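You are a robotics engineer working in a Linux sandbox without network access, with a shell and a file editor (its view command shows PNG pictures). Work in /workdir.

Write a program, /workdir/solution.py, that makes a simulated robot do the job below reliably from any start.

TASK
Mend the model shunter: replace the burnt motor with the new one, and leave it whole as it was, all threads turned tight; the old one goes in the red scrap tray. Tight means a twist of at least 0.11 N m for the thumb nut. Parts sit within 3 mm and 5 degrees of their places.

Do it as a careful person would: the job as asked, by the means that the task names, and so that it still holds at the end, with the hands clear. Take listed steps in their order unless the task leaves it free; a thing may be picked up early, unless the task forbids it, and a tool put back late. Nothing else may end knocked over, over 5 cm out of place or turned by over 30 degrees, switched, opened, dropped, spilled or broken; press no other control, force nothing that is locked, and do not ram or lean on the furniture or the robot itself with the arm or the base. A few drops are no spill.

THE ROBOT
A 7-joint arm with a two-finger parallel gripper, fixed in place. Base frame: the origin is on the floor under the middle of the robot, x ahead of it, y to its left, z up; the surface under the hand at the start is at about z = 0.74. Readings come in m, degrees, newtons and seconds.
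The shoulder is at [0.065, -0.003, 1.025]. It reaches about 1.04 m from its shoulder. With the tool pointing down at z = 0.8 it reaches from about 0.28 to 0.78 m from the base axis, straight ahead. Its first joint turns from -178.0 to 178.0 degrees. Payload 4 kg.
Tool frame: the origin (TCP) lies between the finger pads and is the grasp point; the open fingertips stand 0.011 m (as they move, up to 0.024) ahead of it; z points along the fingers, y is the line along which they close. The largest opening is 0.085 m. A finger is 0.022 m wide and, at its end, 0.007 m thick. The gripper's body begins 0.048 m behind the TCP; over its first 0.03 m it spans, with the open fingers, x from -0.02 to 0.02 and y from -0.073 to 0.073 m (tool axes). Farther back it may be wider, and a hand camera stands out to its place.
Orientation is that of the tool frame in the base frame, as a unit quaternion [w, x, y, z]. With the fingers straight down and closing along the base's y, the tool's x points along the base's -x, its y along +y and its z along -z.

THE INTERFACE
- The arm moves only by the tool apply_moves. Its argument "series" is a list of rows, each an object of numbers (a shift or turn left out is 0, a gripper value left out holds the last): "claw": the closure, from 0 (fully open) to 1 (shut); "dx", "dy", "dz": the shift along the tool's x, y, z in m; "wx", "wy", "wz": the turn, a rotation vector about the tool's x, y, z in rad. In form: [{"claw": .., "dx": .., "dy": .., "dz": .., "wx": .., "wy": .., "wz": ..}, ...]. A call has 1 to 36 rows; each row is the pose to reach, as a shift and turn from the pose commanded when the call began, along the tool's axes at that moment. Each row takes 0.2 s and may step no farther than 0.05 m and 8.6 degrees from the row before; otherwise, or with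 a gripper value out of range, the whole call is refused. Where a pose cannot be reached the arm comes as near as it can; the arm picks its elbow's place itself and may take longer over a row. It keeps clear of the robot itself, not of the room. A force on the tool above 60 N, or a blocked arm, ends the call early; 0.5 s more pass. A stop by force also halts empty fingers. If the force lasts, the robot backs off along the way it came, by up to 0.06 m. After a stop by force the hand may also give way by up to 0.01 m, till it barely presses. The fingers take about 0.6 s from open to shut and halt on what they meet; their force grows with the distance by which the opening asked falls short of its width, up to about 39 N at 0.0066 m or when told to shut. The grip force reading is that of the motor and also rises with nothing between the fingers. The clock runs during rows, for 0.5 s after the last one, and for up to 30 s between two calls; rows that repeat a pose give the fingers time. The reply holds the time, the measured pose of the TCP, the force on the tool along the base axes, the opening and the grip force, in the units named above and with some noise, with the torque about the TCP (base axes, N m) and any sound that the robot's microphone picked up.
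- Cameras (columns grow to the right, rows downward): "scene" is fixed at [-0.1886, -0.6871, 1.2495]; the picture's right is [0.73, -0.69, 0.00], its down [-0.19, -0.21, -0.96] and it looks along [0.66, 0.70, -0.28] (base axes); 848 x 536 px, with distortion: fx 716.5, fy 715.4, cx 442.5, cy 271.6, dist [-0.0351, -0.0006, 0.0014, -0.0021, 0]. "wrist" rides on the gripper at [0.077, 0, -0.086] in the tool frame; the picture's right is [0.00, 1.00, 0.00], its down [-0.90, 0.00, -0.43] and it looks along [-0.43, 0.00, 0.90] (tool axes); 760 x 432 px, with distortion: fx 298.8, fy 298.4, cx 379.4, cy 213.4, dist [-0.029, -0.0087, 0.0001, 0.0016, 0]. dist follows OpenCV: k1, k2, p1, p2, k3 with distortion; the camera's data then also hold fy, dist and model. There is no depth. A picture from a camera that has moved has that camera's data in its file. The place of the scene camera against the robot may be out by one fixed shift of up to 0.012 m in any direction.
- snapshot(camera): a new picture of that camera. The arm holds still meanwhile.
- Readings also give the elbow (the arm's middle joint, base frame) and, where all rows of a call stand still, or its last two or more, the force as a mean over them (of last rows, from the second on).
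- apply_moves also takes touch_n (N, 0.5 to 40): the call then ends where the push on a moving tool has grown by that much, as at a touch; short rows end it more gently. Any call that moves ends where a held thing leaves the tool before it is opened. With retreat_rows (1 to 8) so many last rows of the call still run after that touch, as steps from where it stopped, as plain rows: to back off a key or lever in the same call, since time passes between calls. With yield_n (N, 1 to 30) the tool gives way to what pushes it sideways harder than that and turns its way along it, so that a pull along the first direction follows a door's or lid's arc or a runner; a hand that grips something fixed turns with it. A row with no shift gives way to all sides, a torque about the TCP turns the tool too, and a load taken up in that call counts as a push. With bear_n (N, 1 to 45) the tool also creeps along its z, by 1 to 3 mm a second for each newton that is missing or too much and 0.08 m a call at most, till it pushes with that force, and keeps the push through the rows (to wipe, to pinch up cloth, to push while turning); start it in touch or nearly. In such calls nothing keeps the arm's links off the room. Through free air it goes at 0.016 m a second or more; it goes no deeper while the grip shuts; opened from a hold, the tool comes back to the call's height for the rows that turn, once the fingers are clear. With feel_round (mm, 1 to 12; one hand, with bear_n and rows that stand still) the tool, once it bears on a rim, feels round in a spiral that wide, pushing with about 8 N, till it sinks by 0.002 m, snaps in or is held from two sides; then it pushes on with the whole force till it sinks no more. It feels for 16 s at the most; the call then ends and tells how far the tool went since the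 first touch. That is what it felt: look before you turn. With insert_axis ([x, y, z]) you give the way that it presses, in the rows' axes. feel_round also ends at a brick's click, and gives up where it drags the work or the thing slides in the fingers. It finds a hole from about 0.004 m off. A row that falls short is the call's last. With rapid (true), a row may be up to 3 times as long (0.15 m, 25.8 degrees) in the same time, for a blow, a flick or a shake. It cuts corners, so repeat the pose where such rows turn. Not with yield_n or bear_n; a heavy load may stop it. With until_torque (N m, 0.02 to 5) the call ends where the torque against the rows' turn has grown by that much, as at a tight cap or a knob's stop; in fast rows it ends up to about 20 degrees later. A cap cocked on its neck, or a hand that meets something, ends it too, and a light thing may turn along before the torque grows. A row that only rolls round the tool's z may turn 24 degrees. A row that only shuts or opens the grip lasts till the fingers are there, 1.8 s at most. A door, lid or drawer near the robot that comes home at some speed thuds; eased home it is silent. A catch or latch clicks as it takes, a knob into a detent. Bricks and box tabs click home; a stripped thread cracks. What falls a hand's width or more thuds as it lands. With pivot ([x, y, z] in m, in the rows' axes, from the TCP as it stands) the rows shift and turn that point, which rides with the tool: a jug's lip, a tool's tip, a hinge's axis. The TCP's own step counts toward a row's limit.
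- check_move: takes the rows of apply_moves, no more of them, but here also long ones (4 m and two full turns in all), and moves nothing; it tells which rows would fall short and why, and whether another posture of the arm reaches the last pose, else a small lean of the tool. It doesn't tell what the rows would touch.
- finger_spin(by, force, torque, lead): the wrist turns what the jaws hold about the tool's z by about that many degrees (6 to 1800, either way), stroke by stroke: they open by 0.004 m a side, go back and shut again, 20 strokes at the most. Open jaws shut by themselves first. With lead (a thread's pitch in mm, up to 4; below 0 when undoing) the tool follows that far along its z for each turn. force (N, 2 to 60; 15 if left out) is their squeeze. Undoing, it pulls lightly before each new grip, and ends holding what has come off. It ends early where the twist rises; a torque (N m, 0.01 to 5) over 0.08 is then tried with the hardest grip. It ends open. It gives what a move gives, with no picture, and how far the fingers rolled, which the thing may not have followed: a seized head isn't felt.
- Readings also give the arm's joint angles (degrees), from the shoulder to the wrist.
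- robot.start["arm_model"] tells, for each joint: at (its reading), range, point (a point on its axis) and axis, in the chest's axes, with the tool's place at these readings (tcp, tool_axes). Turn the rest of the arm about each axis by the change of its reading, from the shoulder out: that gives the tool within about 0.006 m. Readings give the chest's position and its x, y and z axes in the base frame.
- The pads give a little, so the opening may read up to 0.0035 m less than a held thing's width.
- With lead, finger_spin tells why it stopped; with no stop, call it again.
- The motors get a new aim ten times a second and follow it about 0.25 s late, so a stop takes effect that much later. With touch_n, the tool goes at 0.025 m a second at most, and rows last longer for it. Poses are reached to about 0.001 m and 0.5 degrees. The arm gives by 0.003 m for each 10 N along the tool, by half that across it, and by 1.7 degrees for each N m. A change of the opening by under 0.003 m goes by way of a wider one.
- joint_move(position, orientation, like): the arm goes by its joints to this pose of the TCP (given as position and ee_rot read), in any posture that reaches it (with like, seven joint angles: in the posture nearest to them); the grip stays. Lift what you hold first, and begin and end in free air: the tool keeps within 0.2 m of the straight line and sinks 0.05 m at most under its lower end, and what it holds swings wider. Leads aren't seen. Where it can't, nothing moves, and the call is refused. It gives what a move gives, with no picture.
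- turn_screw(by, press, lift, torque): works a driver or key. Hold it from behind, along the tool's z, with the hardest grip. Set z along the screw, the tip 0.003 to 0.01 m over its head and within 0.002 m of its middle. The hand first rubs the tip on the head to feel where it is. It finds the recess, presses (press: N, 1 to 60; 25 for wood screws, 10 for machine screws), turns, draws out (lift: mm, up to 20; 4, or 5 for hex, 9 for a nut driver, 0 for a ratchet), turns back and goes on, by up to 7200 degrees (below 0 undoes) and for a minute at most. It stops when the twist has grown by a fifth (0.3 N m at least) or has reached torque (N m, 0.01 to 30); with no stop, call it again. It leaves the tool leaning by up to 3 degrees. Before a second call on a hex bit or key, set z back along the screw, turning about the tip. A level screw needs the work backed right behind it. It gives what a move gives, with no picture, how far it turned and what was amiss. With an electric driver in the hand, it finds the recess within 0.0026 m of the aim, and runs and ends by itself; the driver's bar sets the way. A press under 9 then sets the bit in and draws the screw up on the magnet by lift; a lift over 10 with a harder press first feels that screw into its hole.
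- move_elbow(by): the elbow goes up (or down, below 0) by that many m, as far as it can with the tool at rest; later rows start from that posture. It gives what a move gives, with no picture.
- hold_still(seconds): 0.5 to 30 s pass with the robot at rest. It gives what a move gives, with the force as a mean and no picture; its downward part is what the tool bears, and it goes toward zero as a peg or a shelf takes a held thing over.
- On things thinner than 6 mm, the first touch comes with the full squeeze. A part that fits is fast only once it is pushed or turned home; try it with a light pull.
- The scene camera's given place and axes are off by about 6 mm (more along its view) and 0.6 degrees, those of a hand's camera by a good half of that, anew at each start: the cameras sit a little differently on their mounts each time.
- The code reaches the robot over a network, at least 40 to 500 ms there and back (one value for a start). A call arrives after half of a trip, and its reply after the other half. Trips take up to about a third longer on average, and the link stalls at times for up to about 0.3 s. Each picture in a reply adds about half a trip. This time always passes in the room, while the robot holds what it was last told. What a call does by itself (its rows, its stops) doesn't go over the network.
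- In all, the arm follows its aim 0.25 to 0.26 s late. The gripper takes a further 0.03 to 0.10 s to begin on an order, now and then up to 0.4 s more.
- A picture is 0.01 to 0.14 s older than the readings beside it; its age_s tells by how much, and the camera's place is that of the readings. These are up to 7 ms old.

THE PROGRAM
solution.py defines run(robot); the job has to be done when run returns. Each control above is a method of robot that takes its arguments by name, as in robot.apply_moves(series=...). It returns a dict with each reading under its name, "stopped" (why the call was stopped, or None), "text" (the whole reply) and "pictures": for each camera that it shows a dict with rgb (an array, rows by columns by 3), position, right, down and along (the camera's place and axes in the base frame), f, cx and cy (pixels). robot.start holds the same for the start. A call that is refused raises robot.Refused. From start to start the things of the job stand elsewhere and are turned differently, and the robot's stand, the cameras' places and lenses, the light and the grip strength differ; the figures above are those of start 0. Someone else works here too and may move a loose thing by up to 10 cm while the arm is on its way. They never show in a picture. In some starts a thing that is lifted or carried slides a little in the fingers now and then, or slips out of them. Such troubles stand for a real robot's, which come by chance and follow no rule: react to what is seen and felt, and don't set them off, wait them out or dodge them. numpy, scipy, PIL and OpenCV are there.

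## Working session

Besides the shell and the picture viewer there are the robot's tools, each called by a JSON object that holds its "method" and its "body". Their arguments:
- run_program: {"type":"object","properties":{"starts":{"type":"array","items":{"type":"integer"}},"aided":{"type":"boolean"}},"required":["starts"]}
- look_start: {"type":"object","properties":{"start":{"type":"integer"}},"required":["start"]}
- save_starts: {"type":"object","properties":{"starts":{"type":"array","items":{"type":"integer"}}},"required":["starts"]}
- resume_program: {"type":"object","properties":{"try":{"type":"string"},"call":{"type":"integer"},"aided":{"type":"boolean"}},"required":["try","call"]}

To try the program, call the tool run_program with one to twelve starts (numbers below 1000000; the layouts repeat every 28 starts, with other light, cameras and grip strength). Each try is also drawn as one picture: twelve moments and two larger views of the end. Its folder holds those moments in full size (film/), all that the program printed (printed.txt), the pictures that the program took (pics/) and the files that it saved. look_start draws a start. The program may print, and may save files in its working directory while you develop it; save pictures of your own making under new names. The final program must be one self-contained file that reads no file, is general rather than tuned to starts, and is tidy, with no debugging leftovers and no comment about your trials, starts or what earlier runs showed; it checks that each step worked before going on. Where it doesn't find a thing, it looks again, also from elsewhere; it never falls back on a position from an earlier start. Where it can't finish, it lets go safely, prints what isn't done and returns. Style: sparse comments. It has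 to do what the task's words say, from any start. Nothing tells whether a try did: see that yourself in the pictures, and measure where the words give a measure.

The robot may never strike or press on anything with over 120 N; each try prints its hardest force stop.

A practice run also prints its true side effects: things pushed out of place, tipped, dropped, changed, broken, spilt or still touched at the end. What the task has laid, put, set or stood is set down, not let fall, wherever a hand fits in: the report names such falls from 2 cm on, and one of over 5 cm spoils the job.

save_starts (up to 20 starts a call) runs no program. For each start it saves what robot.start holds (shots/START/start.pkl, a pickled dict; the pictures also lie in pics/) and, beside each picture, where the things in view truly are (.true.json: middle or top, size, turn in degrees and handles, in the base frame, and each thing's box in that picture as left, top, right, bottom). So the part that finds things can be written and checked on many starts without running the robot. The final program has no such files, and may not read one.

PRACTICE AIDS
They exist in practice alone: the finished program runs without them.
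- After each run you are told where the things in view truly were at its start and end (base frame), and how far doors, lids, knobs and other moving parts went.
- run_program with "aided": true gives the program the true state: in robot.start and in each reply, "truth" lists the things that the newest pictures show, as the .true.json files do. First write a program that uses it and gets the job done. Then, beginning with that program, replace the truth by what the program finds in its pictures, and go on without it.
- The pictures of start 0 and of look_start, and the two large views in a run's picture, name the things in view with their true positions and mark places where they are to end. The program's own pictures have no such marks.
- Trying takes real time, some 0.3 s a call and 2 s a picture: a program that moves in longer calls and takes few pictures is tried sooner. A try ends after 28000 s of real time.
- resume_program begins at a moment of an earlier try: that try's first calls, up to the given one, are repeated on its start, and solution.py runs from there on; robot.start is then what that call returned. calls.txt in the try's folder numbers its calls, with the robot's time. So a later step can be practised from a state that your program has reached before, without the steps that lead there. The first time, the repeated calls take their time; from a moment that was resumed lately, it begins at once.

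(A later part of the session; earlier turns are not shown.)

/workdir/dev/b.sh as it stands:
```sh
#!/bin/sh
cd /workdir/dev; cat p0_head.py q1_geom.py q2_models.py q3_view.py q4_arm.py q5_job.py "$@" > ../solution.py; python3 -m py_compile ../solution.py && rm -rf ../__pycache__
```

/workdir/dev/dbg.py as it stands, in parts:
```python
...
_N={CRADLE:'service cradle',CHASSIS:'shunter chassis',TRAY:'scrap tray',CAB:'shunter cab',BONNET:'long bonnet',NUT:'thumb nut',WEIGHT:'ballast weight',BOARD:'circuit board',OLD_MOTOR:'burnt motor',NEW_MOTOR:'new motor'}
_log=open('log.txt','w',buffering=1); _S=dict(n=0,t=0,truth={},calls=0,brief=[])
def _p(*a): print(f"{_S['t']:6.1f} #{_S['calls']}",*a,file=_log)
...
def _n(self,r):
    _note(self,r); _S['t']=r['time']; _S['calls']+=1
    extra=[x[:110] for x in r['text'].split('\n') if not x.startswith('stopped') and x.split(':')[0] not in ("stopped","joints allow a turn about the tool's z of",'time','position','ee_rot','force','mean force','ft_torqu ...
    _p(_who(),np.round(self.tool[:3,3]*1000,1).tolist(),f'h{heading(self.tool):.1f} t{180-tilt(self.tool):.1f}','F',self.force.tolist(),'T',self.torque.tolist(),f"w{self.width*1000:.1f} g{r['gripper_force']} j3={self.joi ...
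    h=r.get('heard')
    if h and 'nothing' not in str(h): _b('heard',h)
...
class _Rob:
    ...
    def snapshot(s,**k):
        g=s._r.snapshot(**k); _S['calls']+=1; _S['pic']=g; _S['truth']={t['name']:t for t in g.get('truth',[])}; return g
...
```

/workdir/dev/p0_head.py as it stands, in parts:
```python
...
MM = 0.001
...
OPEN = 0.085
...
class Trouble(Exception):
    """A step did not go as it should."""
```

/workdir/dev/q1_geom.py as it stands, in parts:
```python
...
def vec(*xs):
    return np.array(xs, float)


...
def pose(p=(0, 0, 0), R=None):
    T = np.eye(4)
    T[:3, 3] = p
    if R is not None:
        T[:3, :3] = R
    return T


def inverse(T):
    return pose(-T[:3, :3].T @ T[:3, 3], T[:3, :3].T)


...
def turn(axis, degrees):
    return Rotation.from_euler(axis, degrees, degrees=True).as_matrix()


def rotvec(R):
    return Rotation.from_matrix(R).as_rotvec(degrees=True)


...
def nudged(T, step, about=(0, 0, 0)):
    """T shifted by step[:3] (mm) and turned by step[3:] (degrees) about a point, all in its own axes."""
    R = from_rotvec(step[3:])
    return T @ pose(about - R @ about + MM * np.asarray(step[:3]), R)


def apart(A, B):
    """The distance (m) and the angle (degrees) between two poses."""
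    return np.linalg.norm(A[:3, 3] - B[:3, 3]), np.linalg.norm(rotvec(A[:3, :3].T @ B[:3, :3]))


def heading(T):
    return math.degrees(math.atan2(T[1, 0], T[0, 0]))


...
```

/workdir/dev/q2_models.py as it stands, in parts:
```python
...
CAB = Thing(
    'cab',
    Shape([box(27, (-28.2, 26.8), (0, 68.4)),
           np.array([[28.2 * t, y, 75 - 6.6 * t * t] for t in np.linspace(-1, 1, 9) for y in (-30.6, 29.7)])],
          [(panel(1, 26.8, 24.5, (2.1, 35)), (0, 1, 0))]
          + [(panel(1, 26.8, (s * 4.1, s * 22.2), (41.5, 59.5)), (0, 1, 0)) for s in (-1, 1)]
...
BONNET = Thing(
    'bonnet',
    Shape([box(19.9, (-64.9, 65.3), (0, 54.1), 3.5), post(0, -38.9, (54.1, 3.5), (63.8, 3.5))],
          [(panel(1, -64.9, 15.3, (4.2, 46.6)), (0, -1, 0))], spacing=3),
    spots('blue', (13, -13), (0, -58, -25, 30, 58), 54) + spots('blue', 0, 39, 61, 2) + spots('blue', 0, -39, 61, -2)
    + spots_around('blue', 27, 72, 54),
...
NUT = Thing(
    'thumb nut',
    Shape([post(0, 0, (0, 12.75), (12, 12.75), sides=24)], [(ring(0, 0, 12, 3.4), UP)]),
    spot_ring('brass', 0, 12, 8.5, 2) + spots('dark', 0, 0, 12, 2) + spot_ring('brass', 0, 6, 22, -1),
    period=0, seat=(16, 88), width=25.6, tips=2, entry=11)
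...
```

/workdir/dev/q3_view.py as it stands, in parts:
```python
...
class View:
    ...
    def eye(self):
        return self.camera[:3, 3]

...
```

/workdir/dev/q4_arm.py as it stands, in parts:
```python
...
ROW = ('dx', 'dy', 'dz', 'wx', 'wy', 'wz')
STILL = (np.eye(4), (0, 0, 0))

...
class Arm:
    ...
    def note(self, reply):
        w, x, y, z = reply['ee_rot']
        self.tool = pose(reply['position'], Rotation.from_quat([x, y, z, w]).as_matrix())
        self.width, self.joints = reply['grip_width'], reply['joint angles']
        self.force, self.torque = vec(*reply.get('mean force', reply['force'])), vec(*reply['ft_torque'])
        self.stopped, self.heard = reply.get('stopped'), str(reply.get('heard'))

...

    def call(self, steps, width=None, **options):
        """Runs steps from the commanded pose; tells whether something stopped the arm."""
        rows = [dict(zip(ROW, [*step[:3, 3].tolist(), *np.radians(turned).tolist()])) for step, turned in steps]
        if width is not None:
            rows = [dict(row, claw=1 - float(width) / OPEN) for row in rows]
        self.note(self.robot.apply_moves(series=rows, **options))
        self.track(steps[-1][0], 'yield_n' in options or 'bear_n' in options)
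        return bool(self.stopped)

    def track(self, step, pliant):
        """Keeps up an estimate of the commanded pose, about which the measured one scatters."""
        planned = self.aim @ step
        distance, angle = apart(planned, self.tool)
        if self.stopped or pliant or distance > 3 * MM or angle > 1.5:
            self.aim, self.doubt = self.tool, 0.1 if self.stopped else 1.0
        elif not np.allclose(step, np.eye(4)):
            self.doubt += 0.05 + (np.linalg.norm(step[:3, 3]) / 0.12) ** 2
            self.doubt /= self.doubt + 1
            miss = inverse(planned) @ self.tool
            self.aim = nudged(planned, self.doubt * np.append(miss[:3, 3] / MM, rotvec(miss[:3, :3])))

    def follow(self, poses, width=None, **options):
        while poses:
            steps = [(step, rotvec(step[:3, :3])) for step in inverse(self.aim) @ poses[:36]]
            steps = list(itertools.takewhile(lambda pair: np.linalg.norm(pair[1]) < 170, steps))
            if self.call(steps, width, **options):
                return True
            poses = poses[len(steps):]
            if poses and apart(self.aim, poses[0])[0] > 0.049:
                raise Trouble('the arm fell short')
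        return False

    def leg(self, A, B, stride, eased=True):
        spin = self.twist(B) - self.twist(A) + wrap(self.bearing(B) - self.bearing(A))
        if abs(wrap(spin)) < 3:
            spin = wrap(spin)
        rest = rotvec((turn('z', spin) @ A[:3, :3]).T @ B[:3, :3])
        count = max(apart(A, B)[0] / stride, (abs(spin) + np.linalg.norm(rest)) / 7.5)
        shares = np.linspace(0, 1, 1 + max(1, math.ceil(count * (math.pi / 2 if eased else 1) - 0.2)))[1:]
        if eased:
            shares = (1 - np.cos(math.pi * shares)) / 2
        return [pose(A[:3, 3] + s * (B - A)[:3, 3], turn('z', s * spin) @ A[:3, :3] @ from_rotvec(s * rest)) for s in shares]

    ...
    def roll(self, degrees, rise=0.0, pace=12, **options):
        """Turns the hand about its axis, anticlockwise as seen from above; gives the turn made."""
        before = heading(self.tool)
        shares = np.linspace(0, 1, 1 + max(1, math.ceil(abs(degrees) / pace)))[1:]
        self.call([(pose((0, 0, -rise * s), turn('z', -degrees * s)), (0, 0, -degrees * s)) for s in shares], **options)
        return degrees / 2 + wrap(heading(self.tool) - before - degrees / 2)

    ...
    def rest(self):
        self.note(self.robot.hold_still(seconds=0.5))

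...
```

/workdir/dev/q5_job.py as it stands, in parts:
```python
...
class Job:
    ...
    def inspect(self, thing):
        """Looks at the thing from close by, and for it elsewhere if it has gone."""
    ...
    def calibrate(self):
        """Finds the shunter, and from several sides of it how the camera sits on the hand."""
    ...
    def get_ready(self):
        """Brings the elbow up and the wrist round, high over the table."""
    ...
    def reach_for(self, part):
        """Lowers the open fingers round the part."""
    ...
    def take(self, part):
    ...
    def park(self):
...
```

{"method": "run_program", "body": {"starts": [0,2,6,12,15,19,26,3], "aided": true}}

```text
start 0: the program crashed; ended at 1083 s after 732 calls; force stops 0; side effects: none; picture: runs/013_start0/film.png
truly, at the start (base frame, m): new motor middle [0.631, -0.103, 0.756], turned 124.0 degrees; long bonnet middle [0.655, 0.101, 0.824], turned -90.0 degrees; shunter cab middle [0.655, 0.191, 0.829], turned -90.0 degrees; red scrap tray top [0.695, 0.392, 0.744], turned -76.0 degrees
truly, at the end (base frame, m): new motor middle [0.656, 0.102, 0.802], turned -90.0 degrees; circuit board middle [0.656, 0.104, 0.818], turned -90.0 degrees; ballast weight middle [0.656, 0.129, 0.823], turned -89.0 degrees; long bonnet middle [0.438, 0.191, 0.772], turned -90.0 degrees; thumb nut middle [0.655, 0.145, 0.839], turned 44.0 degrees; shunter cab middle [0.469, 0.356, 0.777], turned -90.0 degrees; burnt motor middle [0.689, 0.387, 0.754], turned -148.0 degrees; red scrap tray top [0.695, 0.392, 0.744], turned -76.0 degrees; shunter chassis middle [0.655, 0.129, 0.798], turned -90.0 degrees; service cradle middle [0.655, 0.13, 0.762], turned -90.0 degrees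; shunter leaflet middle [0.888, 0.211, 0.873], turned -88.0 degrees; scrap tray middle [0.695, 0.392, 0.752], turned -76.0 degrees; spares board middle [0.657, -0.174, 0.743], turned -111.0 degrees
03, in _run_module_as_main
  File "<frozen runpy>", line 88, in _run_code
  File "solution.py", line 1228, in run
    try: _run(_Rob(robot))
         ~~~~^^^^^^^^^^^^^
  File "solution.py", line 1153, in run
    job.mend()
    ~~~~~~~~^^
  File "solution.py", line 1145, in mend
    self.bring(*self.todo[0])
    ~~~~~~~~~~^^^^^^^^^^^^^^^
  File "solution.py", line 1212, in _w
    try: r=f(self,*a,**k)
           ~^^^^^^^^^^^^^
  File "solution.py", line 1114, in bring
    self.take(part)
    ~~~~~~~~~^^^^^^
  File "solution.py", line 1212, in _w
    try: r=f(self,*a,**k)
           ~^^^^^^^^^^^^^
  File "solution.py", line 907, in take
    self.unscrew()
    ~~~~~~~~~~~~^^
  File "solution.py", line 1212, in _w
    try: r=f(self,*a,**k)
           ~^^^^^^^^^^^^^
  File "solution.py", line 1069, in unscrew
    self.regrip_nut(-90, height, OPEN)
    ~~~~~~~~~~~~~~~^^^^^^^^^^^^^^^^^^^
  File "solution.py", line 1062, in regrip_nut
    self.arm.settle(self.at[NUT] @ hand_down(0, 0, NUT.tips + tip_ahead(NUT.width), 90))
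    ~~~~~~~~~~~~~~~^^^^^^^^^^^^^^^^^^^^^^^^^^^^^^^^^^^^^^^^^^^^^^^^^^^^^^^^^^^^^^^^^^^^^
  File "solution.py", line 575, in settle
    self.go(T)
    ~~~~~~~^^^
  File "solution.py", line 567, in go
    if self.follow(poses[1:-1], width):
       ~~~~~~~~~~~^^^^^^^^^^^^^^^^^^^^
  File "solution.py", line 544, in follow
    if self.call(steps, width, **options):
       ~~~~~~~~~^^^^^^^^^^^^^^^^^^^^^^^^^
  File "solution.py", line 525, in call
    self.track(steps[-1][0], 'yield_n' in options or 'bear_n' in options)
    ~~~~~~~~~~^^^^^^^^^^^^^^^^^^^^^^^^^^^^^^^^^^^^^^^^^^^^^^^^^^^^^^^^^^^
  File "solution.py", line 531, in track
    distance, angle = apart(planned, self.tool)
                      ~~~~~^^^^^^^^^^^^^^^^^^^^
  File "solution.py", line 72, in apart
    return np.linalg.norm(A[:3, 3] - B[:3, 3]), np.linalg.norm(rotvec(A[:3, :3].T @ B[:3, :3]))
                                                               ~~~~~~^^^^^^^^^^^^^^^^^^^^^^^^^
  File "solution.py", line 53, in rotvec
    return Rotation.from_matrix(R).as_rotvec(degrees=True)
           ~~~~~~~~~~~~~~~~~~~~^^^
  File "scipy/spatial/transform/_rotation.pyx", line 1143, in scipy.spatial.transform._rotation.Rotation.from_matrix
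ValueError: Non-positive determinant (left-handed or null coordinate frame) in rotation matrix 0: [[ 0. -0.  0.]
 [-0.  0. -0.]
 [ 0. -0.  0.]].

start 2: the program ran to its end; ended at 142 s after 69 calls; force stops 0; side effects: none; picture: runs/013_start2/film.png
truly, at the start (base frame, m): new motor middle [0.752, -0.065, 0.75], turned -80.0 degrees; long bonnet middle [0.655, 0.001, 0.824], turned -90.0 degrees; shunter cab middle [0.655, 0.091, 0.829], turned -90.0 degrees; red scrap tray top [0.673, 0.318, 0.744], turned -54.0 degrees
truly, at the end (base frame, m): new motor middle [0.752, -0.065, 0.75], turned -80.0 degrees; long bonnet middle [0.655, 0.001, 0.824], turned -90.0 degrees; shunter cab middle [0.655, 0.091, 0.829], turned -90.0 degrees; red scrap tray top [0.673, 0.318, 0.744], turned -54.0 degrees; spares board middle [0.685, -0.268, 0.743], turned -107.0 degrees
Stopped: the cradle is not to be found. Not done: cab to the table, bonnet to the table, thumb nut to the table, ballast weight to the table, circuit board to the table, burnt motor to the tray, new motor to the seat, circuit board to the seat, ballast weight to the seat, thumb nut to the seat, bonnet to the seat, cab to the seat
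132 TROUBLE in hunt the cradle is not to be found
time 141.7 real 204 looks 16

start 6: the program crashed; ended at 2350 s after 1453 calls; force stops 0; side effects: none; picture: runs/013_start6/film.png
truly, at the start (base frame, m): new motor middle [0.734, -0.251, 0.753], turned 87.0 degrees; long bonnet middle [0.705, 0.051, 0.824], turned -90.0 degrees; shunter cab middle [0.705, 0.141, 0.829], turned -90.0 degrees; red scrap tray top [0.707, 0.321, 0.744], turned -100.0 degrees
truly, at the end (base frame, m): new motor middle [0.705, 0.053, 0.802], turned -90.0 degrees; circuit board middle [0.706, 0.055, 0.818], turned -90.0 degrees; ballast weight middle [0.706, 0.081, 0.823], turned -90.0 degrees; long bonnet middle [0.489, 0.15, 0.772], turned -90.0 degrees; thumb nut middle [0.705, 0.096, 0.837], turned 167.0 degrees; shunter cab middle [0.509, 0.314, 0.777], turned -91.0 degrees; burnt motor middle [0.699, 0.319, 0.754], turned -153.0 degrees; red scrap tray top [0.707, 0.321, 0.744], turned -100.0 degrees; shunter chassis middle [0.705, 0.08, 0.798], turned -90.0 degrees; service cradle middle [0.705, 0.08, 0.762], turned -90.0 degrees; shunter leaflet middle [0.951, 0.029, 0.873], turned -91.0 degrees; scrap tray middle [0.707, 0.321, 0.752], turned -100.0 degrees; spares board middle [0.743, -0.181, 0.743], turned -99.0 degrees
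03, in _run_module_as_main
  File "<frozen runpy>", line 88, in _run_code
  File "solution.py", line 1228, in run
    try: _run(_Rob(robot))
         ~~~~^^^^^^^^^^^^^
  File "solution.py", line 1153, in run
    job.mend()
    ~~~~~~~~^^
  File "solution.py", line 1145, in mend
    self.bring(*self.todo[0])
    ~~~~~~~~~~^^^^^^^^^^^^^^^
  File "solution.py", line 1212, in _w
    try: r=f(self,*a,**k)
           ~^^^^^^^^^^^^^
  File "solution.py", line 1114, in bring
    self.take(part)
    ~~~~~~~~~^^^^^^
  File "solution.py", line 1212, in _w
    try: r=f(self,*a,**k)
           ~^^^^^^^^^^^^^
  File "solution.py", line 907, in take
    self.unscrew()
    ~~~~~~~~~~~~^^
  File "solution.py", line 1212, in _w
    try: r=f(self,*a,**k)
           ~^^^^^^^^^^^^^
  File "solution.py", line 1069, in unscrew
    self.regrip_nut(-90, height, OPEN)
    ~~~~~~~~~~~~~~~^^^^^^^^^^^^^^^^^^^
  File "solution.py", line 1062, in regrip_nut
    self.arm.settle(self.at[NUT] @ hand_down(0, 0, NUT.tips + tip_ahead(NUT.width), 90))
    ~~~~~~~~~~~~~~~^^^^^^^^^^^^^^^^^^^^^^^^^^^^^^^^^^^^^^^^^^^^^^^^^^^^^^^^^^^^^^^^^^^^^
  File "solution.py", line 575, in settle
    self.go(T)
    ~~~~~~~^^^
  File "solution.py", line 567, in go
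    if self.follow(poses[1:-1], width):
       ~~~~~~~~~~~^^^^^^^^^^^^^^^^^^^^
  File "solution.py", line 544, in follow
    if self.call(steps, width, **options):
       ~~~~~~~~~^^^^^^^^^^^^^^^^^^^^^^^^^
  File "solution.py", line 525, in call
    self.track(steps[-1][0], 'yield_n' in options or 'bear_n' in options)
    ~~~~~~~~~~^^^^^^^^^^^^^^^^^^^^^^^^^^^^^^^^^^^^^^^^^^^^^^^^^^^^^^^^^^^
  File "solution.py", line 531, in track
    distance, angle = apart(planned, self.tool)
                      ~~~~~^^^^^^^^^^^^^^^^^^^^
  File "solution.py", line 72, in apart
    return np.linalg.norm(A[:3, 3] - B[:3, 3]), np.linalg.norm(rotvec(A[:3, :3].T @ B[:3, :3]))
                                                               ~~~~~~^^^^^^^^^^^^^^^^^^^^^^^^^
  File "solution.py", line 53, in rotvec
    return Rotation.from_matrix(R).as_rotvec(degrees=True)
           ~~~~~~~~~~~~~~~~~~~~^^^
  File "scipy/spatial/transform/_rotation.pyx", line 1143, in scipy.spatial.transform._rotation.Rotation.from_matrix
ValueError: Non-positive determinant (left-handed or null coordinate frame) in rotation matrix 0: [[ 0. -0. -0.]
 [-0.  0.  0.]
 [-0.  0.  0.]].

start 12: the program ran to its end; ended at 2923 s after 1537 calls; force stops 0; side effects: none; picture: runs/013_start12/film.png
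truly, at the start (base frame, m): new motor middle [0.561, -0.023, 0.75], turned -62.0 degrees; long bonnet middle [0.655, 0.001, 0.824], turned -90.0 degrees; shunter cab middle [0.655, 0.091, 0.829], turned -90.0 degrees; red scrap tray top [0.646, 0.324, 0.744], turned -55.0 degrees; spares board middle [0.683, -0.29, 0.743], turned -86.0 degrees; shunter chassis middle [0.655, 0.03, 0.798], turned -90.0 degrees; service cradle middle [0.655, 0.03, 0.762], turned -90.0 degrees
truly, at the end (base frame, m): new motor middle [0.656, 0.004, 0.802], turned -90.0 degrees; circuit board middle [0.656, 0.006, 0.818], turned -90.0 degrees; ballast weight middle [0.656, 0.031, 0.823], turned -89.0 degrees; long bonnet middle [0.44, 0.119, 0.772], turned -90.0 degrees; thumb nut middle [0.656, 0.047, 0.834], turned -9.0 degrees; shunter cab middle [0.461, 0.287, 0.777], turned -90.0 degrees; burnt motor middle [0.639, 0.322, 0.754], turned -151.0 degrees; shunter chassis middle [0.655, 0.031, 0.798], turned -90.0 degrees; service cradle middle [0.656, 0.03, 0.762], turned -90.0 degrees; shunter leaflet middle [0.898, 0.013, 0.873], turned -84.0 degrees; scrap tray middle [0.646, 0.324, 0.752], turned -55.0 degrees; spares board middle [0.683, -0.29, 0.743], turned -86.0 degrees
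Stopped: the thumb nut did not get to the seat (the thumb nut is stuck). Not done: thumb nut to the seat, bonnet to the seat, cab to the seat
165 heard pop
612 HUNTED scrap tray [667.7, 323.0, 740.0] h124.7 t0.0 ERR [21.7, -1.0, 0.0] 89.7 truetilt 0
632 HUNTED scrap tray [667.6, 323.0, 740.0] h124.9 t0.0 ERR [21.6, -1.0, 0.0] 89.9 truetilt 0
652 HUNTED scrap tray [667.8, 323.2, 740.0] h124.8 t0.0 ERR [21.8, -0.8, 0.0] 89.8 truetilt 0
672 HUNTED scrap tray [667.6, 323.1, 740.0] h125.0 t0.0 ERR [21.6, -0.9, 0.0] 90.0 truetilt 0
672 TROUBLE in scrap the scrap tray is not seen clearly
750 HUNTED scrap tray [643.2, 327.1, 740.0] h35.1 t0.0 ERR [-2.8, 3.1, 0.0] 0.1 truetilt 0
1163 TIGHTEN False -0.05 [ 0.02  0.04 -0.04] True
1174 TIGHTEN False -0.06 [-0.03 -0.01 -0.02] True
1185 TIGHTEN False -0.07 [-0.06 -0.09 -0.01] True
1202 TIGHTEN False -0.15 [ 0.01 -0.01 -0.09] True
1212 TIGHTEN False -0.15 [ 0.    0.01 -0.02] True
1223 TIGHTEN False -0.16 [-0.03  0.02 -0.02] True
1238 TIGHTEN False -0.18 [ 0.02  0.05 -0.06] True
time 2922.8 real 3609 looks 134

start 15: the program ran to its end; ended at 2074 s after 1209 calls; force stops 0; side effects: none; picture: runs/013_start15/film.png
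truly, at the start (base frame, m): new motor middle [0.75, -0.359, 0.75], turned -149.0 degrees; long bonnet middle [0.655, 0.001, 0.824], turned -90.0 degrees; shunter cab middle [0.655, 0.091, 0.829], turned -90.0 degrees; red scrap tray top [0.695, 0.309, 0.744], turned -56.0 degrees; shunter chassis middle [0.655, 0.03, 0.798], turned -90.0 degrees; service cradle middle [0.655, 0.03, 0.762], turned -90.0 degrees; spares board middle [0.673, -0.217, 0.743], turned -114.0 degrees
truly, at the end (base frame, m): new motor middle [0.656, 0.002, 0.802], turned -90.0 degrees; circuit board middle [0.656, 0.004, 0.818], turned -90.0 degrees; ballast weight middle [0.656, 0.03, 0.823], turned -89.0 degrees; long bonnet middle [0.429, 0.12, 0.772], turned -90.0 degrees; thumb nut middle [0.656, 0.045, 0.839], turned -164.0 degrees; shunter cab middle [0.46, 0.287, 0.777], turned -90.0 degrees; burnt motor middle [0.688, 0.305, 0.754], turned -154.0 degrees; red scrap tray top [0.695, 0.309, 0.744], turned -56.0 degrees; shunter chassis middle [0.656, 0.029, 0.798], turned -90.0 degrees; service cradle middle [0.655, 0.03, 0.762], turned -90.0 degrees; shunter leaflet middle [0.896, -0.002, 0.873], turned -93.0 degrees; spares board middle [0.673, -0.217, 0.743], turned -114.0 degrees; scrap tray middle [0.695, 0.309, 0.752], turned -56.0 degrees
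Stopped: row 30 steps farther than a row can; nothing moved. Not done: thumb nut to the seat, bonnet to the seat, cab to the seat
165 heard pop
172 TROUBLE in check_hold the cab slid in the fingers
200 HUNTED cab [459.7, 290.1, 740.0] h0.1 t0.0 ERR [-0.3, -1.3, 0.0] 0.1 truetilt 0
231 HUNTED cab [459.8, 290.2, 740.0] h0.0 t0.0 ERR [-0.2, -1.2, 0.0] 0.0 truetilt 0
260 HUNTED cab [459.4, 290.1, 740.0] h0.2 t0.0 ERR [-0.6, -1.3, 0.0] 0.2 truetilt 0
288 HUNTED cab [459.5, 290.2, 740.0] h0.1 t0.0 ERR [-0.5, -1.2, 0.0] 0.1 truetilt 0
1008 TIGHTEN False -0.06 [ 0.05  0.05 -0.04] True
1017 TIGHTEN False -0.06 [ 0.03  0.04 -0.06] True
1028 TIGHTEN False -0.07 [ 0.02 -0.02 -0.08] True
1040 TIGHTEN False -0.07 [-0.04  0.02 -0.05] True
1053 TIGHTEN False -0.07 [ 0.02  0.02 -0.11] True
1062 TIGHTEN False -0.08 [ 0.02  0.01 -0.07] True
1072 TIGHTEN False -0.08 [ 0.01 -0.03 -0.12] True
1081 TIGHTEN False -0.08 [ 0.04  0.   -0.1 ] True
time 2073.2 real 2812 looks 115

start 19: the program did not end by itself; ended at 1677 s after 867 calls; force stops 0; side effects: none; picture: runs/013_start19/film.png
truly, at the start (base frame, m): new motor middle [0.705, -0.312, 0.753], turned 123.0 degrees; long bonnet middle [0.705, 0.001, 0.824], turned -90.0 degrees; shunter cab middle [0.705, 0.091, 0.829], turned -90.0 degrees; red scrap tray top [0.755, 0.346, 0.744], turned -98.0 degrees
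truly, at the end (base frame, m): new motor middle [0.705, -0.312, 0.753], turned 123.0 degrees; circuit board middle [0.706, 0.004, 0.818], turned -90.0 degrees; ballast weight middle [0.565, -0.017, 0.766], turned -90.0 degrees; long bonnet middle [0.49, 0.121, 0.772], turned -90.0 degrees; thumb nut middle [0.569, -0.02, 0.746], turned -90.0 degrees; shunter cab middle [0.508, 0.286, 0.777], turned -90.0 degrees; burnt motor middle [0.706, 0.003, 0.802], turned -90.0 degrees; red scrap tray top [0.755, 0.346, 0.744], turned -98.0 degrees

start 26: the program ran to its end; ended at 784 s after 544 calls; force stops 0; side effects: none; picture: runs/013_start26/film.png
truly, at the start (base frame, m): new motor middle [0.761, -0.28, 0.756], turned -32.0 degrees; long bonnet middle [0.705, -0.049, 0.824], turned -90.0 degrees; shunter cab middle [0.705, 0.041, 0.829], turned -90.0 degrees; red scrap tray top [0.708, 0.308, 0.744], turned -73.0 degrees; shunter chassis middle [0.705, -0.02, 0.798], turned -90.0 degrees; service cradle middle [0.705, -0.02, 0.762], turned -90.0 degrees
truly, at the end (base frame, m): new motor middle [0.761, -0.28, 0.756], turned -32.0 degrees; circuit board middle [0.501, -0.1, 0.746], turned -90.0 degrees; ballast weight middle [0.57, -0.149, 0.745], turned -90.0 degrees; long bonnet middle [0.491, 0.08, 0.772], turned -90.0 degrees; thumb nut middle [0.57, -0.06, 0.746], turned -87.0 degrees; shunter cab middle [0.51, 0.245, 0.777], turned -91.0 degrees; burnt motor middle [0.705, -0.047, 0.802], turned -90.0 degrees; red scrap tray top [0.708, 0.308, 0.744], turned -73.0 degrees; shunter chassis middle [0.705, -0.02, 0.798], turned -90.0 degrees; service cradle middle [0.705, -0.02, 0.762], turned -90.0 degrees; spares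 board middle [0.807, -0.328, 0.743], turned -97.0 degrees; shunter leaflet middle [0.941, -0.022, 0.873], turned -93.0 degrees
Stopped: the circuit board did not get to the table (the arm was stopped: stopped in row 6: the held thing left the tool; the commanded pose is now the measured one). Not done: circuit board to the table, burnt motor to the tray, new motor to the seat, circuit board to the seat, ballast weight to the seat, thumb nut to the seat, bonnet to the seat, cab to the seat
142 heard pop
149 TROUBLE in check_hold the cab slid in the fingers
402 TROUBLE in check_hold the ballast weight slid in the fingers
442 heard thud
442 TROUBLE in park the arm was stopped: stopped in row 13: the held thing left the tool; the commanded pose is now the measured one
699 TROUBLE in park the arm was stopped: stopped in row 6: the held thing left the tool; the commanded pose is now the measured one
781 TROUBLE in bring the circuit board did not get to the table (the arm was stopped: stopped in row 6: the held thing left the tool; the commanded po
time 784.0 real 1006 looks 98

start 3: the program ran to its end; ended at 3813 s after 1996 calls; force stops 0; side effects: none; picture: runs/013_start3/film.png
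truly, at the start (base frame, m): new motor middle [0.68, -0.102, 0.75], turned -10.0 degrees; long bonnet middle [0.705, 0.051, 0.824], turned -90.0 degrees; shunter cab middle [0.705, 0.141, 0.829], turned -90.0 degrees; red scrap tray top [0.79, 0.397, 0.744], turned -110.0 degrees
truly, at the end (base frame, m): new motor middle [0.706, 0.053, 0.802], turned -90.0 degrees; circuit board middle [0.706, 0.055, 0.818], turned -90.0 degrees; ballast weight middle [0.706, 0.08, 0.823], turned -90.0 degrees; long bonnet middle [0.479, 0.151, 0.772], turned -90.0 degrees; thumb nut middle [0.57, 0.011, 0.746], turned -105.0 degrees; shunter cab middle [0.511, 0.316, 0.777], turned -90.0 degrees; burnt motor middle [0.781, 0.394, 0.754], turned -151.0 degrees; red scrap tray top [0.79, 0.397, 0.744], turned -110.0 degrees; shunter chassis middle [0.705, 0.08, 0.798], turned -90.0 degrees; service cradle middle [0.705, 0.08, 0.762], turned -90.0 degrees; spares board middle [0.737, -0.205, 0.743], turned -72.0 degrees; shunter leaflet middle [0.941, 0.037, 0.873], turned -93.0 degrees
Stopped: the thumb nut did not get to the seat (it does not stay there). Not done: thumb nut to the seat, bonnet to the seat, cab to the seat
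191 heard pop
785 TROUBLE in install the new motor does not go in
882 TROUBLE in install the arm was stopped: stopped in row 16: the held thing left the tool; the commanded pose is now the measured one
919 TROUBLE in take the fingers do not hold the circuit board
963 heard thud
964 TROUBLE in check_hold the circuit board slipped out
964 TROUBLE in park the circuit board slipped out
1288 TIGHTEN False -0.24 [-0.01 -0.05 -0.01] True
1304 TIGHTEN False -0.32 [-0.04  0.   -0.03] True
1321 TIGHTEN False -0.58 [-0.04 -0.08  0.06] True
1334 TIGHTEN False -0.66 [-0.04 -0.03 -0.03] True
1350 TIGHTEN False -0.67 [ 0.02 -0.09  0.08] True
1367 TIGHTEN False -0.74 [ 0.    0.01 -0.04] True
1391 TIGHTEN False -1.09 [ 0.01  0.   -0.04] True
time 3812.9 real 4174 looks 141
```

```bash
cd /workdir/runs; L() { sed 's/stopped in row \([0-9]*\): \(.\{22\}\).*/STOP\1 \2/; s/ j3=.*j7=[-0-9]*//' | cut -c1-${1:-170}; }; awk '$1>=1150 && $1<=1176' 013_start12/log.txt | L; tail -n 5 013_start19/log.txt | L 200; cat 013_start19/printed.txt | tail -5 | cut -c1-200
```

```text
1150.0 #593 go<settle<regrip_nut [655.9, 45.4, 854.7] h89.7 t0.1 F [0.7, 0.8, 0.3] T [-0.01, -0.01, -0.01] w37.9 g0.1 
1151.3 #594 grip<close_on<regrip_nut [655.8, 45.5, 854.0] h89.8 t0.1 F [-0.06, -0.04, 0.48] T [-0.01, 0.01, -0.02] w25.3 g7.6 
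1153.1 #595 roll<screw_down<install [655.8, 45.7, 853.9] h71.9 t0.1 F [1.0, -0.1, -0.1] T [-0.01, -0.02, -0.04] w25.3 g7.7 STOP3 the torque grew by the
1153.1 #595 >> tighten
1154.5 #596 grip<regrip_nut<tighten [655.8, 45.7, 853.9] h72.0 t0.1 F [0.09, -0.21, 0.04] T [-0.03, 0.05, -0.04] w38.0 g0.1 
1156.0 #597 roll<regrip_nut<tighten [656.0, 45.3, 853.6] h102.3 t0.1 F [-0.7, 0.0, -0.6] T [0.01, -0.02, -0.04] w38.0 g0.1 
1157.5 #598 grip<close_on<regrip_nut [655.9, 45.6, 853.7] h102.2 t0.1 F [0.01, -0.09, 0.04] T [-0.02, 0.03, -0.02] w25.4 g37.7 
1159.0 #599 rest<tighten<screw_down [655.9, 45.6, 853.7] h102.1 t0.1 F [-0.7, -0.15, 0.4] T [-0.02, -0.01, 0.0] w25.4 g37.4 
1161.7 #600 roll<tighten<screw_down [655.8, 45.6, 853.7] h95.8 t0.1 F [-1.2, -0.3, 0.4] T [0.0, 0.01, -0.13] w25.4 g37.6 STOP5 the torque grew by the
1163.1 #601 rest<tighten<screw_down [655.8, 45.6, 853.7] h95.9 t0.1 F [-0.22, 0.04, -0.27] T [0.02, 0.04, -0.04] w25.4 g38.2 
1163.1 #601 ** TIGHTEN False -0.05 [ 0.02  0.04 -0.04] True
1164.5 #602 grip<regrip_nut<screw_down [655.8, 45.6, 853.7] h96.0 t0.1 F [-0.02, 0.05, -0.19] T [0.01, -0.03, 0.01] w38.4 g0.0 
1165.8 #603 grip<close_on<regrip_nut [655.8, 45.6, 853.7] h95.9 t0.1 F [0.17, 0.03, 0.17] T [0.0, 0.02, -0.02] w25.0 g5.4 
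1167.1 #604 roll<screw_down<install [655.8, 45.9, 853.6] h91.9 t0.1 F [-0.1, -0.1, -0.4] T [0.0, -0.02, 0.01] w25.0 g8.0 STOP2 the torque grew by the
1167.1 #604 >> tighten
1168.5 #605 grip<regrip_nut<tighten [655.8, 45.9, 853.6] h91.9 t0.1 F [-0.01, 0.34, -0.28] T [0.01, 0.02, 0.04] w37.8 g0.1 
1170.2 #606 grip<close_on<regrip_nut [655.8, 45.9, 853.7] h91.9 t0.1 F [-0.14, 0.21, -0.07] T [0.01, 0.02, 0.01] w25.3 g37.7 
1171.6 #607 rest<tighten<screw_down [655.8, 45.9, 853.7] h91.9 t0.1 F [-0.24, -0.12, 0.31] T [0.03, -0.01, 0.01] w25.3 g37.6 
1173.1 #608 roll<tighten<screw_down [655.8, 45.9, 853.7] h90.2 t0.1 F [0.1, 0.0, 0.3] T [-0.04, 0.01, -0.07] w25.3 g37.3 STOP2 the torque grew by the
1174.5 #609 rest<tighten<screw_down [655.8, 45.9, 853.7] h90.3 t0.1 F [-0.05, -0.33, -0.15] T [-0.03, -0.01, -0.02] w25.3 g38.2 
1174.5 #609 ** TIGHTEN False -0.06 [-0.03 -0.01 -0.02] True
1175.8 #610 grip<regrip_nut<screw_down [655.8, 45.9, 853.7] h90.3 t0.1 F [-0.03, 0.11, 0.12] T [0.01, 0.01, -0.02] w37.4 g0.1 
1671.1 #864 go<travel<look_twice [484.8, 274.1, 1079.1] h29.9 t0.2 F [0.02, -0.01, -0.03] T [-0.02, 0.03, 0.04] w85.5 g0.1 
1673.4 #865 straighten<travel<look_twice [484.8, 274.5, 1078.9] h30.0 t0.5 F [0.9, 0.3, -0.9] T [-0.03, -0.02, 0.02] w85.5 g0.0 
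1675.3 #866 go<travel<look_twice [397.9, 315.2, 1078.4] h29.9 t0.1 F [-0.19, 0.07, -0.09] T [0.01, 0.02, 0.01] w85.5 g0.0 
1676.5 #867 rest<look<look_twice [398.0, 315.2, 1078.3] h29.9 t0.1 F [0.28, 0.2, -0.19] T [0.01, -0.01, 0.0] w85.5 g0.0 
1676.5 #868 LOOK 203 look_twice<hunt<inspect
```

```bash
cd /workdir/runs; grep -l finger_spin */solution.py; grep -h -i -E 'spin|twist|stroke' 0{03,04,05,06,07,08,09,10}_*/printed.txt | cut -c1-260 | head -24; grep -h finger_spin */solution.py | sort -u | cut -c1-200 | head
```

```text
005_start1/solution.py
006_start1/solution.py
007_start1/solution.py
[spin] t=100.0 p=[0.6549, 0.1967, 0.8563] e=[-0.2, 0.3, 2.0] r=[-0.0, 0.3, -0.3] F=[0.1, 1.0, 0.4] T=[0.02, 0.05, 0.02] w=0.0386 gf=0.0  ['mean force: [-0.06, 0.01, 0.08]', 'fingers rolled: -360.0', 'strokes: 4']
[spin] t=171.8 p=[0.6554, 0.1964, 0.8589] e=[0.3, 0.0, 4.6] r=[-0.2, 0.8, -0.5] F=[-0.9, -1.5, -0.5] T=[0.01, -0.03, 0.0] w=0.0386 gf=0.0  ['mean force: [-0.02, 0.06, -0.02]', 'fingers rolled: -720.0', 'strokes: 6']
[spin] t=211.2 p=[0.6551, 0.1967, 0.8591] e=[0.2, -0.6, 1.4] r=[-0.2, -0.0, 0.0] F=[-0.2, 0.3, 0.0] T=[0.01, 0.0, 0.03] w=0.0388 gf=0.1  ['mean force: [-0.06, -0.07, -0.11]', 'fingers rolled: -360.0', 'strokes: 4']
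[spin] t=249.8 p=[0.6557, 0.1965, 0.8596] e=[0.8, -0.8, 1.9] r=[-0.2, -0.0, 0.0] F=[0.3, 0.1, -0.2] T=[-0.03, -0.01, -0.01] w=0.0388 gf=0.1  ['mean force: [0.16, -0.07, -0.06]', 'fingers rolled: -360.0', 'strokes: 4']
[spin] t=290.1 p=[0.6556, 0.1965, 0.8609] e=[0.7, -0.8, 3.2] r=[-0.6, 0.4, -0.2] F=[-0.2, 0.9, 0.2] T=[-0.01, 0.02, -0.02] w=0.0388 gf=0.2  ['mean force: [-0.08, -0.27, -0.09]', 'fingers rolled: -360.0', 'strokes: 4']
[spin] t=333.3 p=[0.6554, 0.1979, 0.8618] e=[0.5, 0.6, 4.1] r=[-1.3, -0.3, -29.5] F=[0.4, -0.2, 0.2] T=[-0.01, 0.01, 0.0] w=0.0388 gf=0.0 it turns too hard, or the strokes slip, at about 0.41 N m ['mean force: [0.15, -0.09, -0.2]', 'fingers rolled: -123.0', 's
[spin] t=403.7 p=[0.6545, 0.1968, 0.8629] e=[-0.4, -0.5, 5.2] r=[-1.9, -0.7, -31.7] F=[0.7, 0.3, -0.4] T=[-0.03, -0.03, 0.0] w=0.0399 gf=0.0  ['mean force: [0.04, 0.02, -0.07]', 'fingers rolled: -360.0', 'strokes: 9']
[spin] t=451.5 p=[0.6553, 0.1976, 0.8646] e=[0.4, 0.3, 6.9] r=[-2.1, -1.2, -33.7] F=[0.4, -0.2, 0.1] T=[0.02, -0.03, 0.0] w=0.0394 gf=0.0  ['mean force: [0.08, 0.15, 0.28]', 'fingers rolled: -360.0', 'strokes: 5']
[spin] t=522.3 p=[0.655, 0.197, 0.8668] e=[0.1, -0.3, 9.1] r=[-2.2, -0.9, -34.5] F=[-0.5, 0.3, 0.4] T=[0.0, -0.01, 0.01] w=0.0389 gf=0.0  ['mean force: [0.0, 0.05, -0.2]', 'fingers rolled: -360.0', 'strokes: 9']
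[spin] t=564.5 p=[0.6548, 0.1972, 0.8708] e=[-0.1, -0.1, 13.1] r=[-2.2, 0.1, 4.4] F=[0.1, -0.1, 1.5] T=[0.0, 0.0, 0.0] w=0.0001 gf=24.2 the grip shut on nothing ['mean force: [0.81, 0.4, 2.28]', 'fingers rolled: -149.0', 'strokes: 4', 'stopped: the grip shut o
        a.last = robot.finger_spin(by=-360, force=15, lead=-1); a.log('spin'); print(a.last['joint angles'], a.last['ee_rot']); a.snap(name=f'nut{i}')
    a.last = robot.finger_spin(by=-360, force=30, torque=0.5, lead=-1); a.log('spin'); print(a.last['joint angles'], a.last['ee_rot']); a.snap(name='nut2')
    a.last = robot.finger_spin(by=-720, force=15, lead=-1); a.log('spin'); print(a.last['joint angles'], a.last['ee_rot']); a.snap(name='nut3')
```

```bash
cd /workdir/runs; L() { sed 's/stopped in row \([0-9]*\): \(.\{22\}\).*/STOP\1 \2/; s/ j3=.*j7=[-0-9]*//' | cut -c1-${1:-170}; }; grep -E 'roll<unscrew|>> unscrew' 013_start12/log.txt | L | head -22
```

```text
 269.6 #141 >> unscrew
 283.9 #148 roll<unscrew<take [655.3, 46.7, 854.4] h90.6 t0.3 F [-1.6, 2.9, -0.4] T [-0.01, -0.02, 0.01] w25.9 g37.5 
 297.8 #155 roll<unscrew<take [654.9, 47.5, 854.8] h90.5 t0.3 F [0.0, 3.6, 0.4] T [0.01, -0.06, -0.02] w26.1 g37.6 
 308.5 #159 roll<unscrew<take [655.1, 46.7, 856.1] h90.6 t0.1 F [-2.5, 3.1, 1.7] T [0.01, -0.02, 0.04] w25.9 g38.1 
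 322.1 #165 roll<unscrew<take [655.1, 46.8, 856.6] h90.3 t0.1 F [-2.6, 2.6, 2.7] T [-0.03, -0.04, -0.01] w26.1 g37.9 
 337.1 #172 roll<unscrew<take [655.2, 47.1, 856.7] h90.2 t0.1 F [-1.5, 3.8, 0.5] T [0.07, -0.05, -0.01] w25.9 g37.6 
 351.3 #179 roll<unscrew<take [655.3, 45.7, 857.4] h90.1 t0.2 F [-1.0, -1.0, 0.3] T [-0.04, -0.19, 0.02] w25.9 g37.7 
 361.9 #183 roll<unscrew<take [655.3, 46.1, 857.6] h90.4 t0.2 F [0.2, 0.2, -0.5] T [-0.03, -0.04, 0.01] w25.9 g37.9 
 372.6 #187 roll<unscrew<take [654.9, 45.9, 858.0] h90.1 t0.3 F [-0.3, 0.0, -0.1] T [0.0, 0.01, 0.01] w26.1 g37.7 
 386.6 #194 roll<unscrew<take [655.2, 46.1, 858.7] h90.2 t0.2 F [-0.9, 1.6, 0.5] T [-0.02, -0.01, -0.04] w25.8 g37.5 
 397.2 #198 roll<unscrew<take [655.3, 46.4, 859.5] h90.2 t0.2 F [-4.0, 1.6, 3.6] T [-0.02, 0.03, -0.01] w25.8 g37.2 
 408.2 #202 roll<unscrew<take [654.9, 46.3, 859.4] h90.4 t0.0 F [0.4, 3.5, -2.1] T [-0.01, -0.04, -0.02] w26.1 g38.3 
 418.8 #206 roll<unscrew<take [656.2, 45.5, 862.9] h90.1 t0.3 F [-1.5, 0.9, -0.2] T [0.01, 0.04, 0.01] w25.8 g37.6 
1281.2 #684 >> unscrew
1296.4 #691 roll<unscrew<take [655.3, 47.4, 854.7] h90.9 t0.0 F [-1.3, 3.6, 0.5] T [-0.05, -0.03, 0.03] w25.6 g37.4 
1309.5 #697 roll<unscrew<take [655.6, 46.4, 855.4] h90.8 t0.2 F [-0.3, 2.6, 3.2] T [-0.01, 0.05, -0.02] w25.5 g38.0 
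1320.2 #701 roll<unscrew<take [655.7, 46.0, 855.7] h90.6 t0.1 F [0.2, 2.3, 0.7] T [0.02, 0.0, 0.04] w25.8 g37.9 
1330.8 #705 roll<unscrew<take [655.4, 46.2, 855.6] h90.6 t0.0 F [-0.2, 3.8, 0.9] T [0.03, 0.04, -0.01] w25.1 g38.4 
1345.8 #712 roll<unscrew<take [655.7, 46.5, 856.3] h90.6 t0.2 F [-1.4, 1.4, -0.5] T [0.06, -0.03, -0.04] w25.2 g37.7 
1360.0 #719 roll<unscrew<take [655.9, 44.9, 857.2] h90.3 t0.1 F [-1.0, -2.0, 1.7] T [0.02, 0.05, 0.01] w25.3 g38.1 
1372.3 #724 roll<unscrew<take [655.8, 46.2, 858.0] h90.8 t0.2 F [0.0, 0.1, 3.9] T [-0.03, -0.17, -0.05] w25.1 g37.7 
1383.7 #728 roll<unscrew<take [655.8, 45.9, 857.5] h90.6 t0.3 F [-2.4, 1.5, 3.3] T [0.01, -0.06, -0.04] w25.2 g37.6 
```

```bash
cd /workdir; grep -E ' (1150.0|1151.3|1153.1) s' runs/013_start12/calls.txt; cat > solution.py <<'EOF'
import numpy as np, math
from scipy.spatial.transform import Rotation
def run(robot):
    def hd(r):
        w,x,y,z=r['ee_rot']; R=Rotation.from_quat([x,y,z,w]).as_matrix(); return math.degrees(math.atan2(R[1,0],R[0,0]))
    def nut():
        t=[t for t in robot.snapshot(camera='wrist')['truth'] if t['name']=='thumb nut']; return (t[0]['yaw'],t[0]['centre'][2]) if t else None
    def tq(n=4):
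        rs=[robot.hold_still(seconds=0.5) for _ in range(n)]; return round(hd(rs[-1]),1), round(float(np.mean([r['ft_torque'][2] for r in rs])),3)
    def grip(w): return robot.apply_moves(series=[dict(claw=1-w/0.085)])
    def roll(d,n=1,**k): return robot.apply_moves(series=[dict(wz=-math.radians(d)*(i+1)/n) for i in range(n)],**k)
    grip(0.0); print('start',tq(),nut())
    for i in range(22):
        roll(-2); h,t=tq(3); print(h,t,nut(),end=' | ')
        if abs(t)>0.22: break
    print('\nhold',tq(6)); grip(0.038); print('open',tq(),nut()); grip(0); print('regrip',tq())
    for i in range(10):
        roll(1); h,t=tq(3); print(h,t,nut(),end=' | ')
    grip(0.038); grip(0.0); print()
    r=robot.finger_spin(by=60,torque=0.15,lead=1); print(r['stopped'],[x for x in r['text'].split('\n') if x.startswith(('fingers','strokes','heard'))],r['time'],hd(r),nut())
    grip(0)
    for i in range(8):
        roll(1); h,t=tq(3); print(h,t,nut(),end=' | ')
    grip(0.038)
EOF
```

```text
592 1150.0 s apply_moves
593 1151.3 s apply_moves
594 1153.1 s apply_moves
```

{"method": "resume_program", "body": {"try": "013_start12", "call": 593, "aided": true}}

```text
start 12: the program ran to its end; ended at 1431 s after 229 calls; force stops 0; side effects: shunter nut is still touched; picture: runs/014_start12/film.png
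truly, at the start (base frame, m): new motor middle [0.561, -0.023, 0.75], turned -62.0 degrees; long bonnet middle [0.655, 0.001, 0.824], turned -90.0 degrees; shunter cab middle [0.655, 0.091, 0.829], turned -90.0 degrees; red scrap tray top [0.646, 0.324, 0.744], turned -55.0 degrees; spares board middle [0.683, -0.29, 0.743], turned -86.0 degrees; shunter chassis middle [0.655, 0.03, 0.798], turned -90.0 degrees; service cradle middle [0.655, 0.03, 0.762], turned -90.0 degrees
truly, at the end (base frame, m): new motor middle [0.656, 0.003, 0.802], turned -90.0 degrees; circuit board middle [0.656, 0.004, 0.818], turned -90.0 degrees; ballast weight middle [0.52, -0.11, 0.745], turned -90.0 degrees; long bonnet middle [0.44, 0.121, 0.772], turned -92.0 degrees; shunter cab middle [0.461, 0.287, 0.777], turned -90.0 degrees; burnt motor middle [0.639, 0.322, 0.754], turned -151.0 degrees; red scrap tray top [0.646, 0.324, 0.744], turned -55.0 degrees; shunter chassis middle [0.656, 0.029, 0.798], turned -90.0 degrees; service cradle middle [0.655, 0.03, 0.762], turned -90.0 degrees; shunter leaflet middle [0.898, 0.013, 0.873], turned -84.0 degrees; scrap tray middle [0.646, 0.324, 0.752], turned -55.0 degrees; spares board middle [0.683, -0.29, 0.743], turned -86.0 degrees
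start (89.9, -0.012) None
87.8 0.0 None | 86.0 0.003 None | 84.1 0.017 None | 81.8 -0.013 None | 80.0 -0.0 None | 77.8 0.02 None | 75.8 0.01 None | 74.2 0.01 None | 72.3 0.057 None | 70.1 0.067 None | 68.0 0.077 None | 66.0 0.053 None | 63.8 0.037 None | 61.8 0.04 None | 59.7 0.013 None | 58.2 0.013 None | 55.9 0.007 None | 54.0 0.013 None | 51.8 0.007 None | 50.1 -0.017 None | 48.2 0.013 None | 46.0 0.023 None | 
hold (45.9, 0.007)
open (45.9, 0.003) None
regrip (46.0, 0.007)
46.9 -0.03 None | 47.9 -0.043 None | 48.8 -0.04 None | 49.7 -0.057 None | 50.7 -0.053 None | 51.7 -0.037 None | 52.6 -0.05 None | 53.7 -0.03 None | 54.8 -0.047 None | 55.8 -0.04 None | 
None ['fingers rolled: 60.0', 'strokes: 1'] 1377.8 -4.242188552337379 None
-3.2 -0.02 None | -2.2 -0.05 None | -1.3 -0.033 None | -0.3 -0.03 None | 0.7 -0.01 None | 1.7 -0.023 None | 2.7 0.017 None | 3.7 -0.013 None |
```

```bash
cd /workdir/runs/014_start12; ls pics | head -3; ls film | tail -3; python3 - <<'EOF'
import cv2,glob,numpy as np
f=sorted(glob.glob('pics/*wrist*'))
f=[x for x in f if x.endswith(('png','jpg'))]
ims=[cv2.imread(x)[20:330,230:530][::-1,::-1] for x in (f[0],f[len(f)//2],f[-1])]
cv2.imwrite('/workdir/v/a.png',np.hstack(ims))
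EOF
```

```text
657_wrist.json
657_wrist.png
662_wrist.json
09_1024s.png
10_1260s.png
11_1431s.png
```

View /workdir/v/a.png

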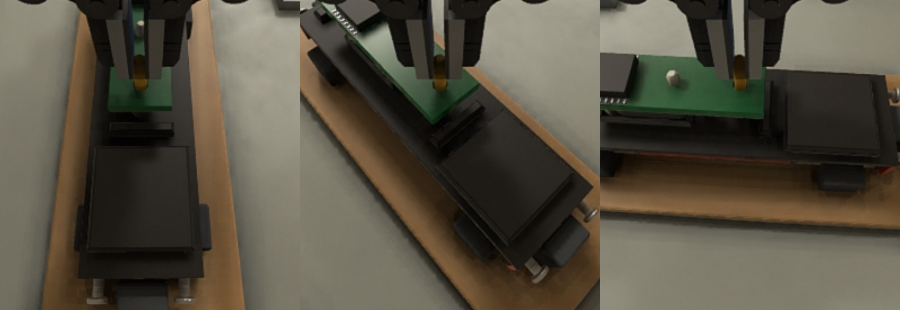

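```bash
cd /workdir/dev; python3 - <<'EOF'
s=open('q1_geom.py').read()
s=s.replace('''def apart(A, B):''','''def step_between(A, B):
    """The step by which nudged() takes A to B."""
    D = inverse(A) @ B
    return np.append(D[:3, 3] / MM, rotvec(D[:3, :3]))


def apart(A, B):''')
open('q1_geom.py','w').write(s)
s=open('q4_arm.py').read()
old=s[s.index("    def call(self"):s.index("    def leg(self")]
new='''    def call(self, steps, width=None, **options):
        """Runs steps from the commanded pose; tells whether something stopped the arm."""
        rows = [dict(zip(ROW, [*(MM * step[:3]).tolist(), *np.radians(step[3:]).tolist()])) for step in steps]
        if width is not None:
            rows = [dict(row, claw=1 - float(width) / OPEN) for row in rows]
        self.note(self.robot.apply_moves(series=rows, **options))
        self.track(steps[-1], 'yield_n' in options or 'bear_n' in options)
        return bool(self.stopped)

    def track(self, step, pliant):
        """Keeps up an estimate of the commanded pose, about which the measured one scatters."""
        planned = nudged(self.aim, step)
        distance, angle = apart(planned, self.tool)
        if self.stopped or pliant or distance > 3 * MM or angle > 1.5:
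            self.aim, self.doubt = self.tool, 0.1 if self.stopped else 1.0
        elif step.any():
            self.doubt += 0.05 + (np.linalg.norm(step[:3]) / 120) ** 2
            self.doubt /= self.doubt + 1
            self.aim = nudged(planned, self.doubt * step_between(planned, self.tool))

    def follow(self, poses, width=None, **options):
        while poses:
            steps = [step_between(self.aim, T) for T in poses[:36]]
            steps = list(itertools.takewhile(lambda step: np.linalg.norm(step[3:]) < 170, steps))
            if self.call(steps, width, **options):
                return True
            poses = poses[len(steps):]
            if poses and apart(self.aim, poses[0])[0] > 0.049:
                raise Trouble('the arm fell short')
        return False

'''
s=s.replace(old,new)
s=s.replace("self.call([(pose((0, 0, -rise * s), turn('z', -degrees * s)), (0, 0, -degrees * s)) for s in shares], **options)","self.call([s * vec(0, 0, -rise / MM, 0, 0, -degrees) for s in shares], **options)")
s=s.replace("STILL = (np.eye(4), (0, 0, 0))","STILL = np.zeros(6)")
open('q4_arm.py','w').write(s)
s=open('dbg.py').read()
s=s.replace("    h=r.get('heard')","    if _S['t']>_LIMIT: raise SystemExit('dev time limit')\n    h=r.get('heard')").replace("_log=open(","_LIMIT=2200\n_log=open(")
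open('dbg.py','w').write(s)
EOF
cat > x1.py <<'EOF'
def _mend(self):
    self.get_ready(); self.calibrate(); robot=self.robot; arm=self.arm
    for part in (CAB,BONNET):
        self.inspect(part); self.take(part); self.park()
    self.inspect(NUT); self.reach_for(NUT)
    def nut():
        t=[t for t in robot.snapshot(camera='wrist')['truth'] if t['name']=='thumb nut']; return t[0]['yaw'] if t else None
    def tq(n=3):
        ts=[]
        for _ in range(n): arm.rest(); ts.append(arm.torque[2])
        return f"{heading(arm.tool):.1f} {np.mean(ts):.2f} {nut()}"
    def sweep(d,n,lim=9):
        arm.grip(0); o=[tq()]
        for i in range(n):
            arm.roll(d); o.append(tq())
            if abs(float(o[-1].split()[1]))>lim: break
        arm.grip(0.038); print('sweep',d,' | '.join(o),'open',nut())
    sweep(1.5,12); sweep(-2,20,0.2); sweep(1.5,8)
    arm.grip(0); arm.roll(20); arm.grip(0.038); arm.grip(0); a=tq(1)
    arm.roll(-60,pace=1.7,until_torque=0.16); print('until',a,'->',round(heading(arm.tool),1),arm.torque,tq(),arm.stopped); arm.grip(0.038)
    sweep(1.5,8)
    r=robot.finger_spin(by=90,torque=0.16,lead=1); arm.note(r); arm.aim=arm.tool; print(r['stopped'],[x for x in r['text'].split('\n') if x.startswith(('fingers','strokes','heard'))],tq(1))
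    sweep(1.5,8)
Job.mend=_mend
EOF
./b.sh dbg.py x1.py
```

```text
(no output)
```

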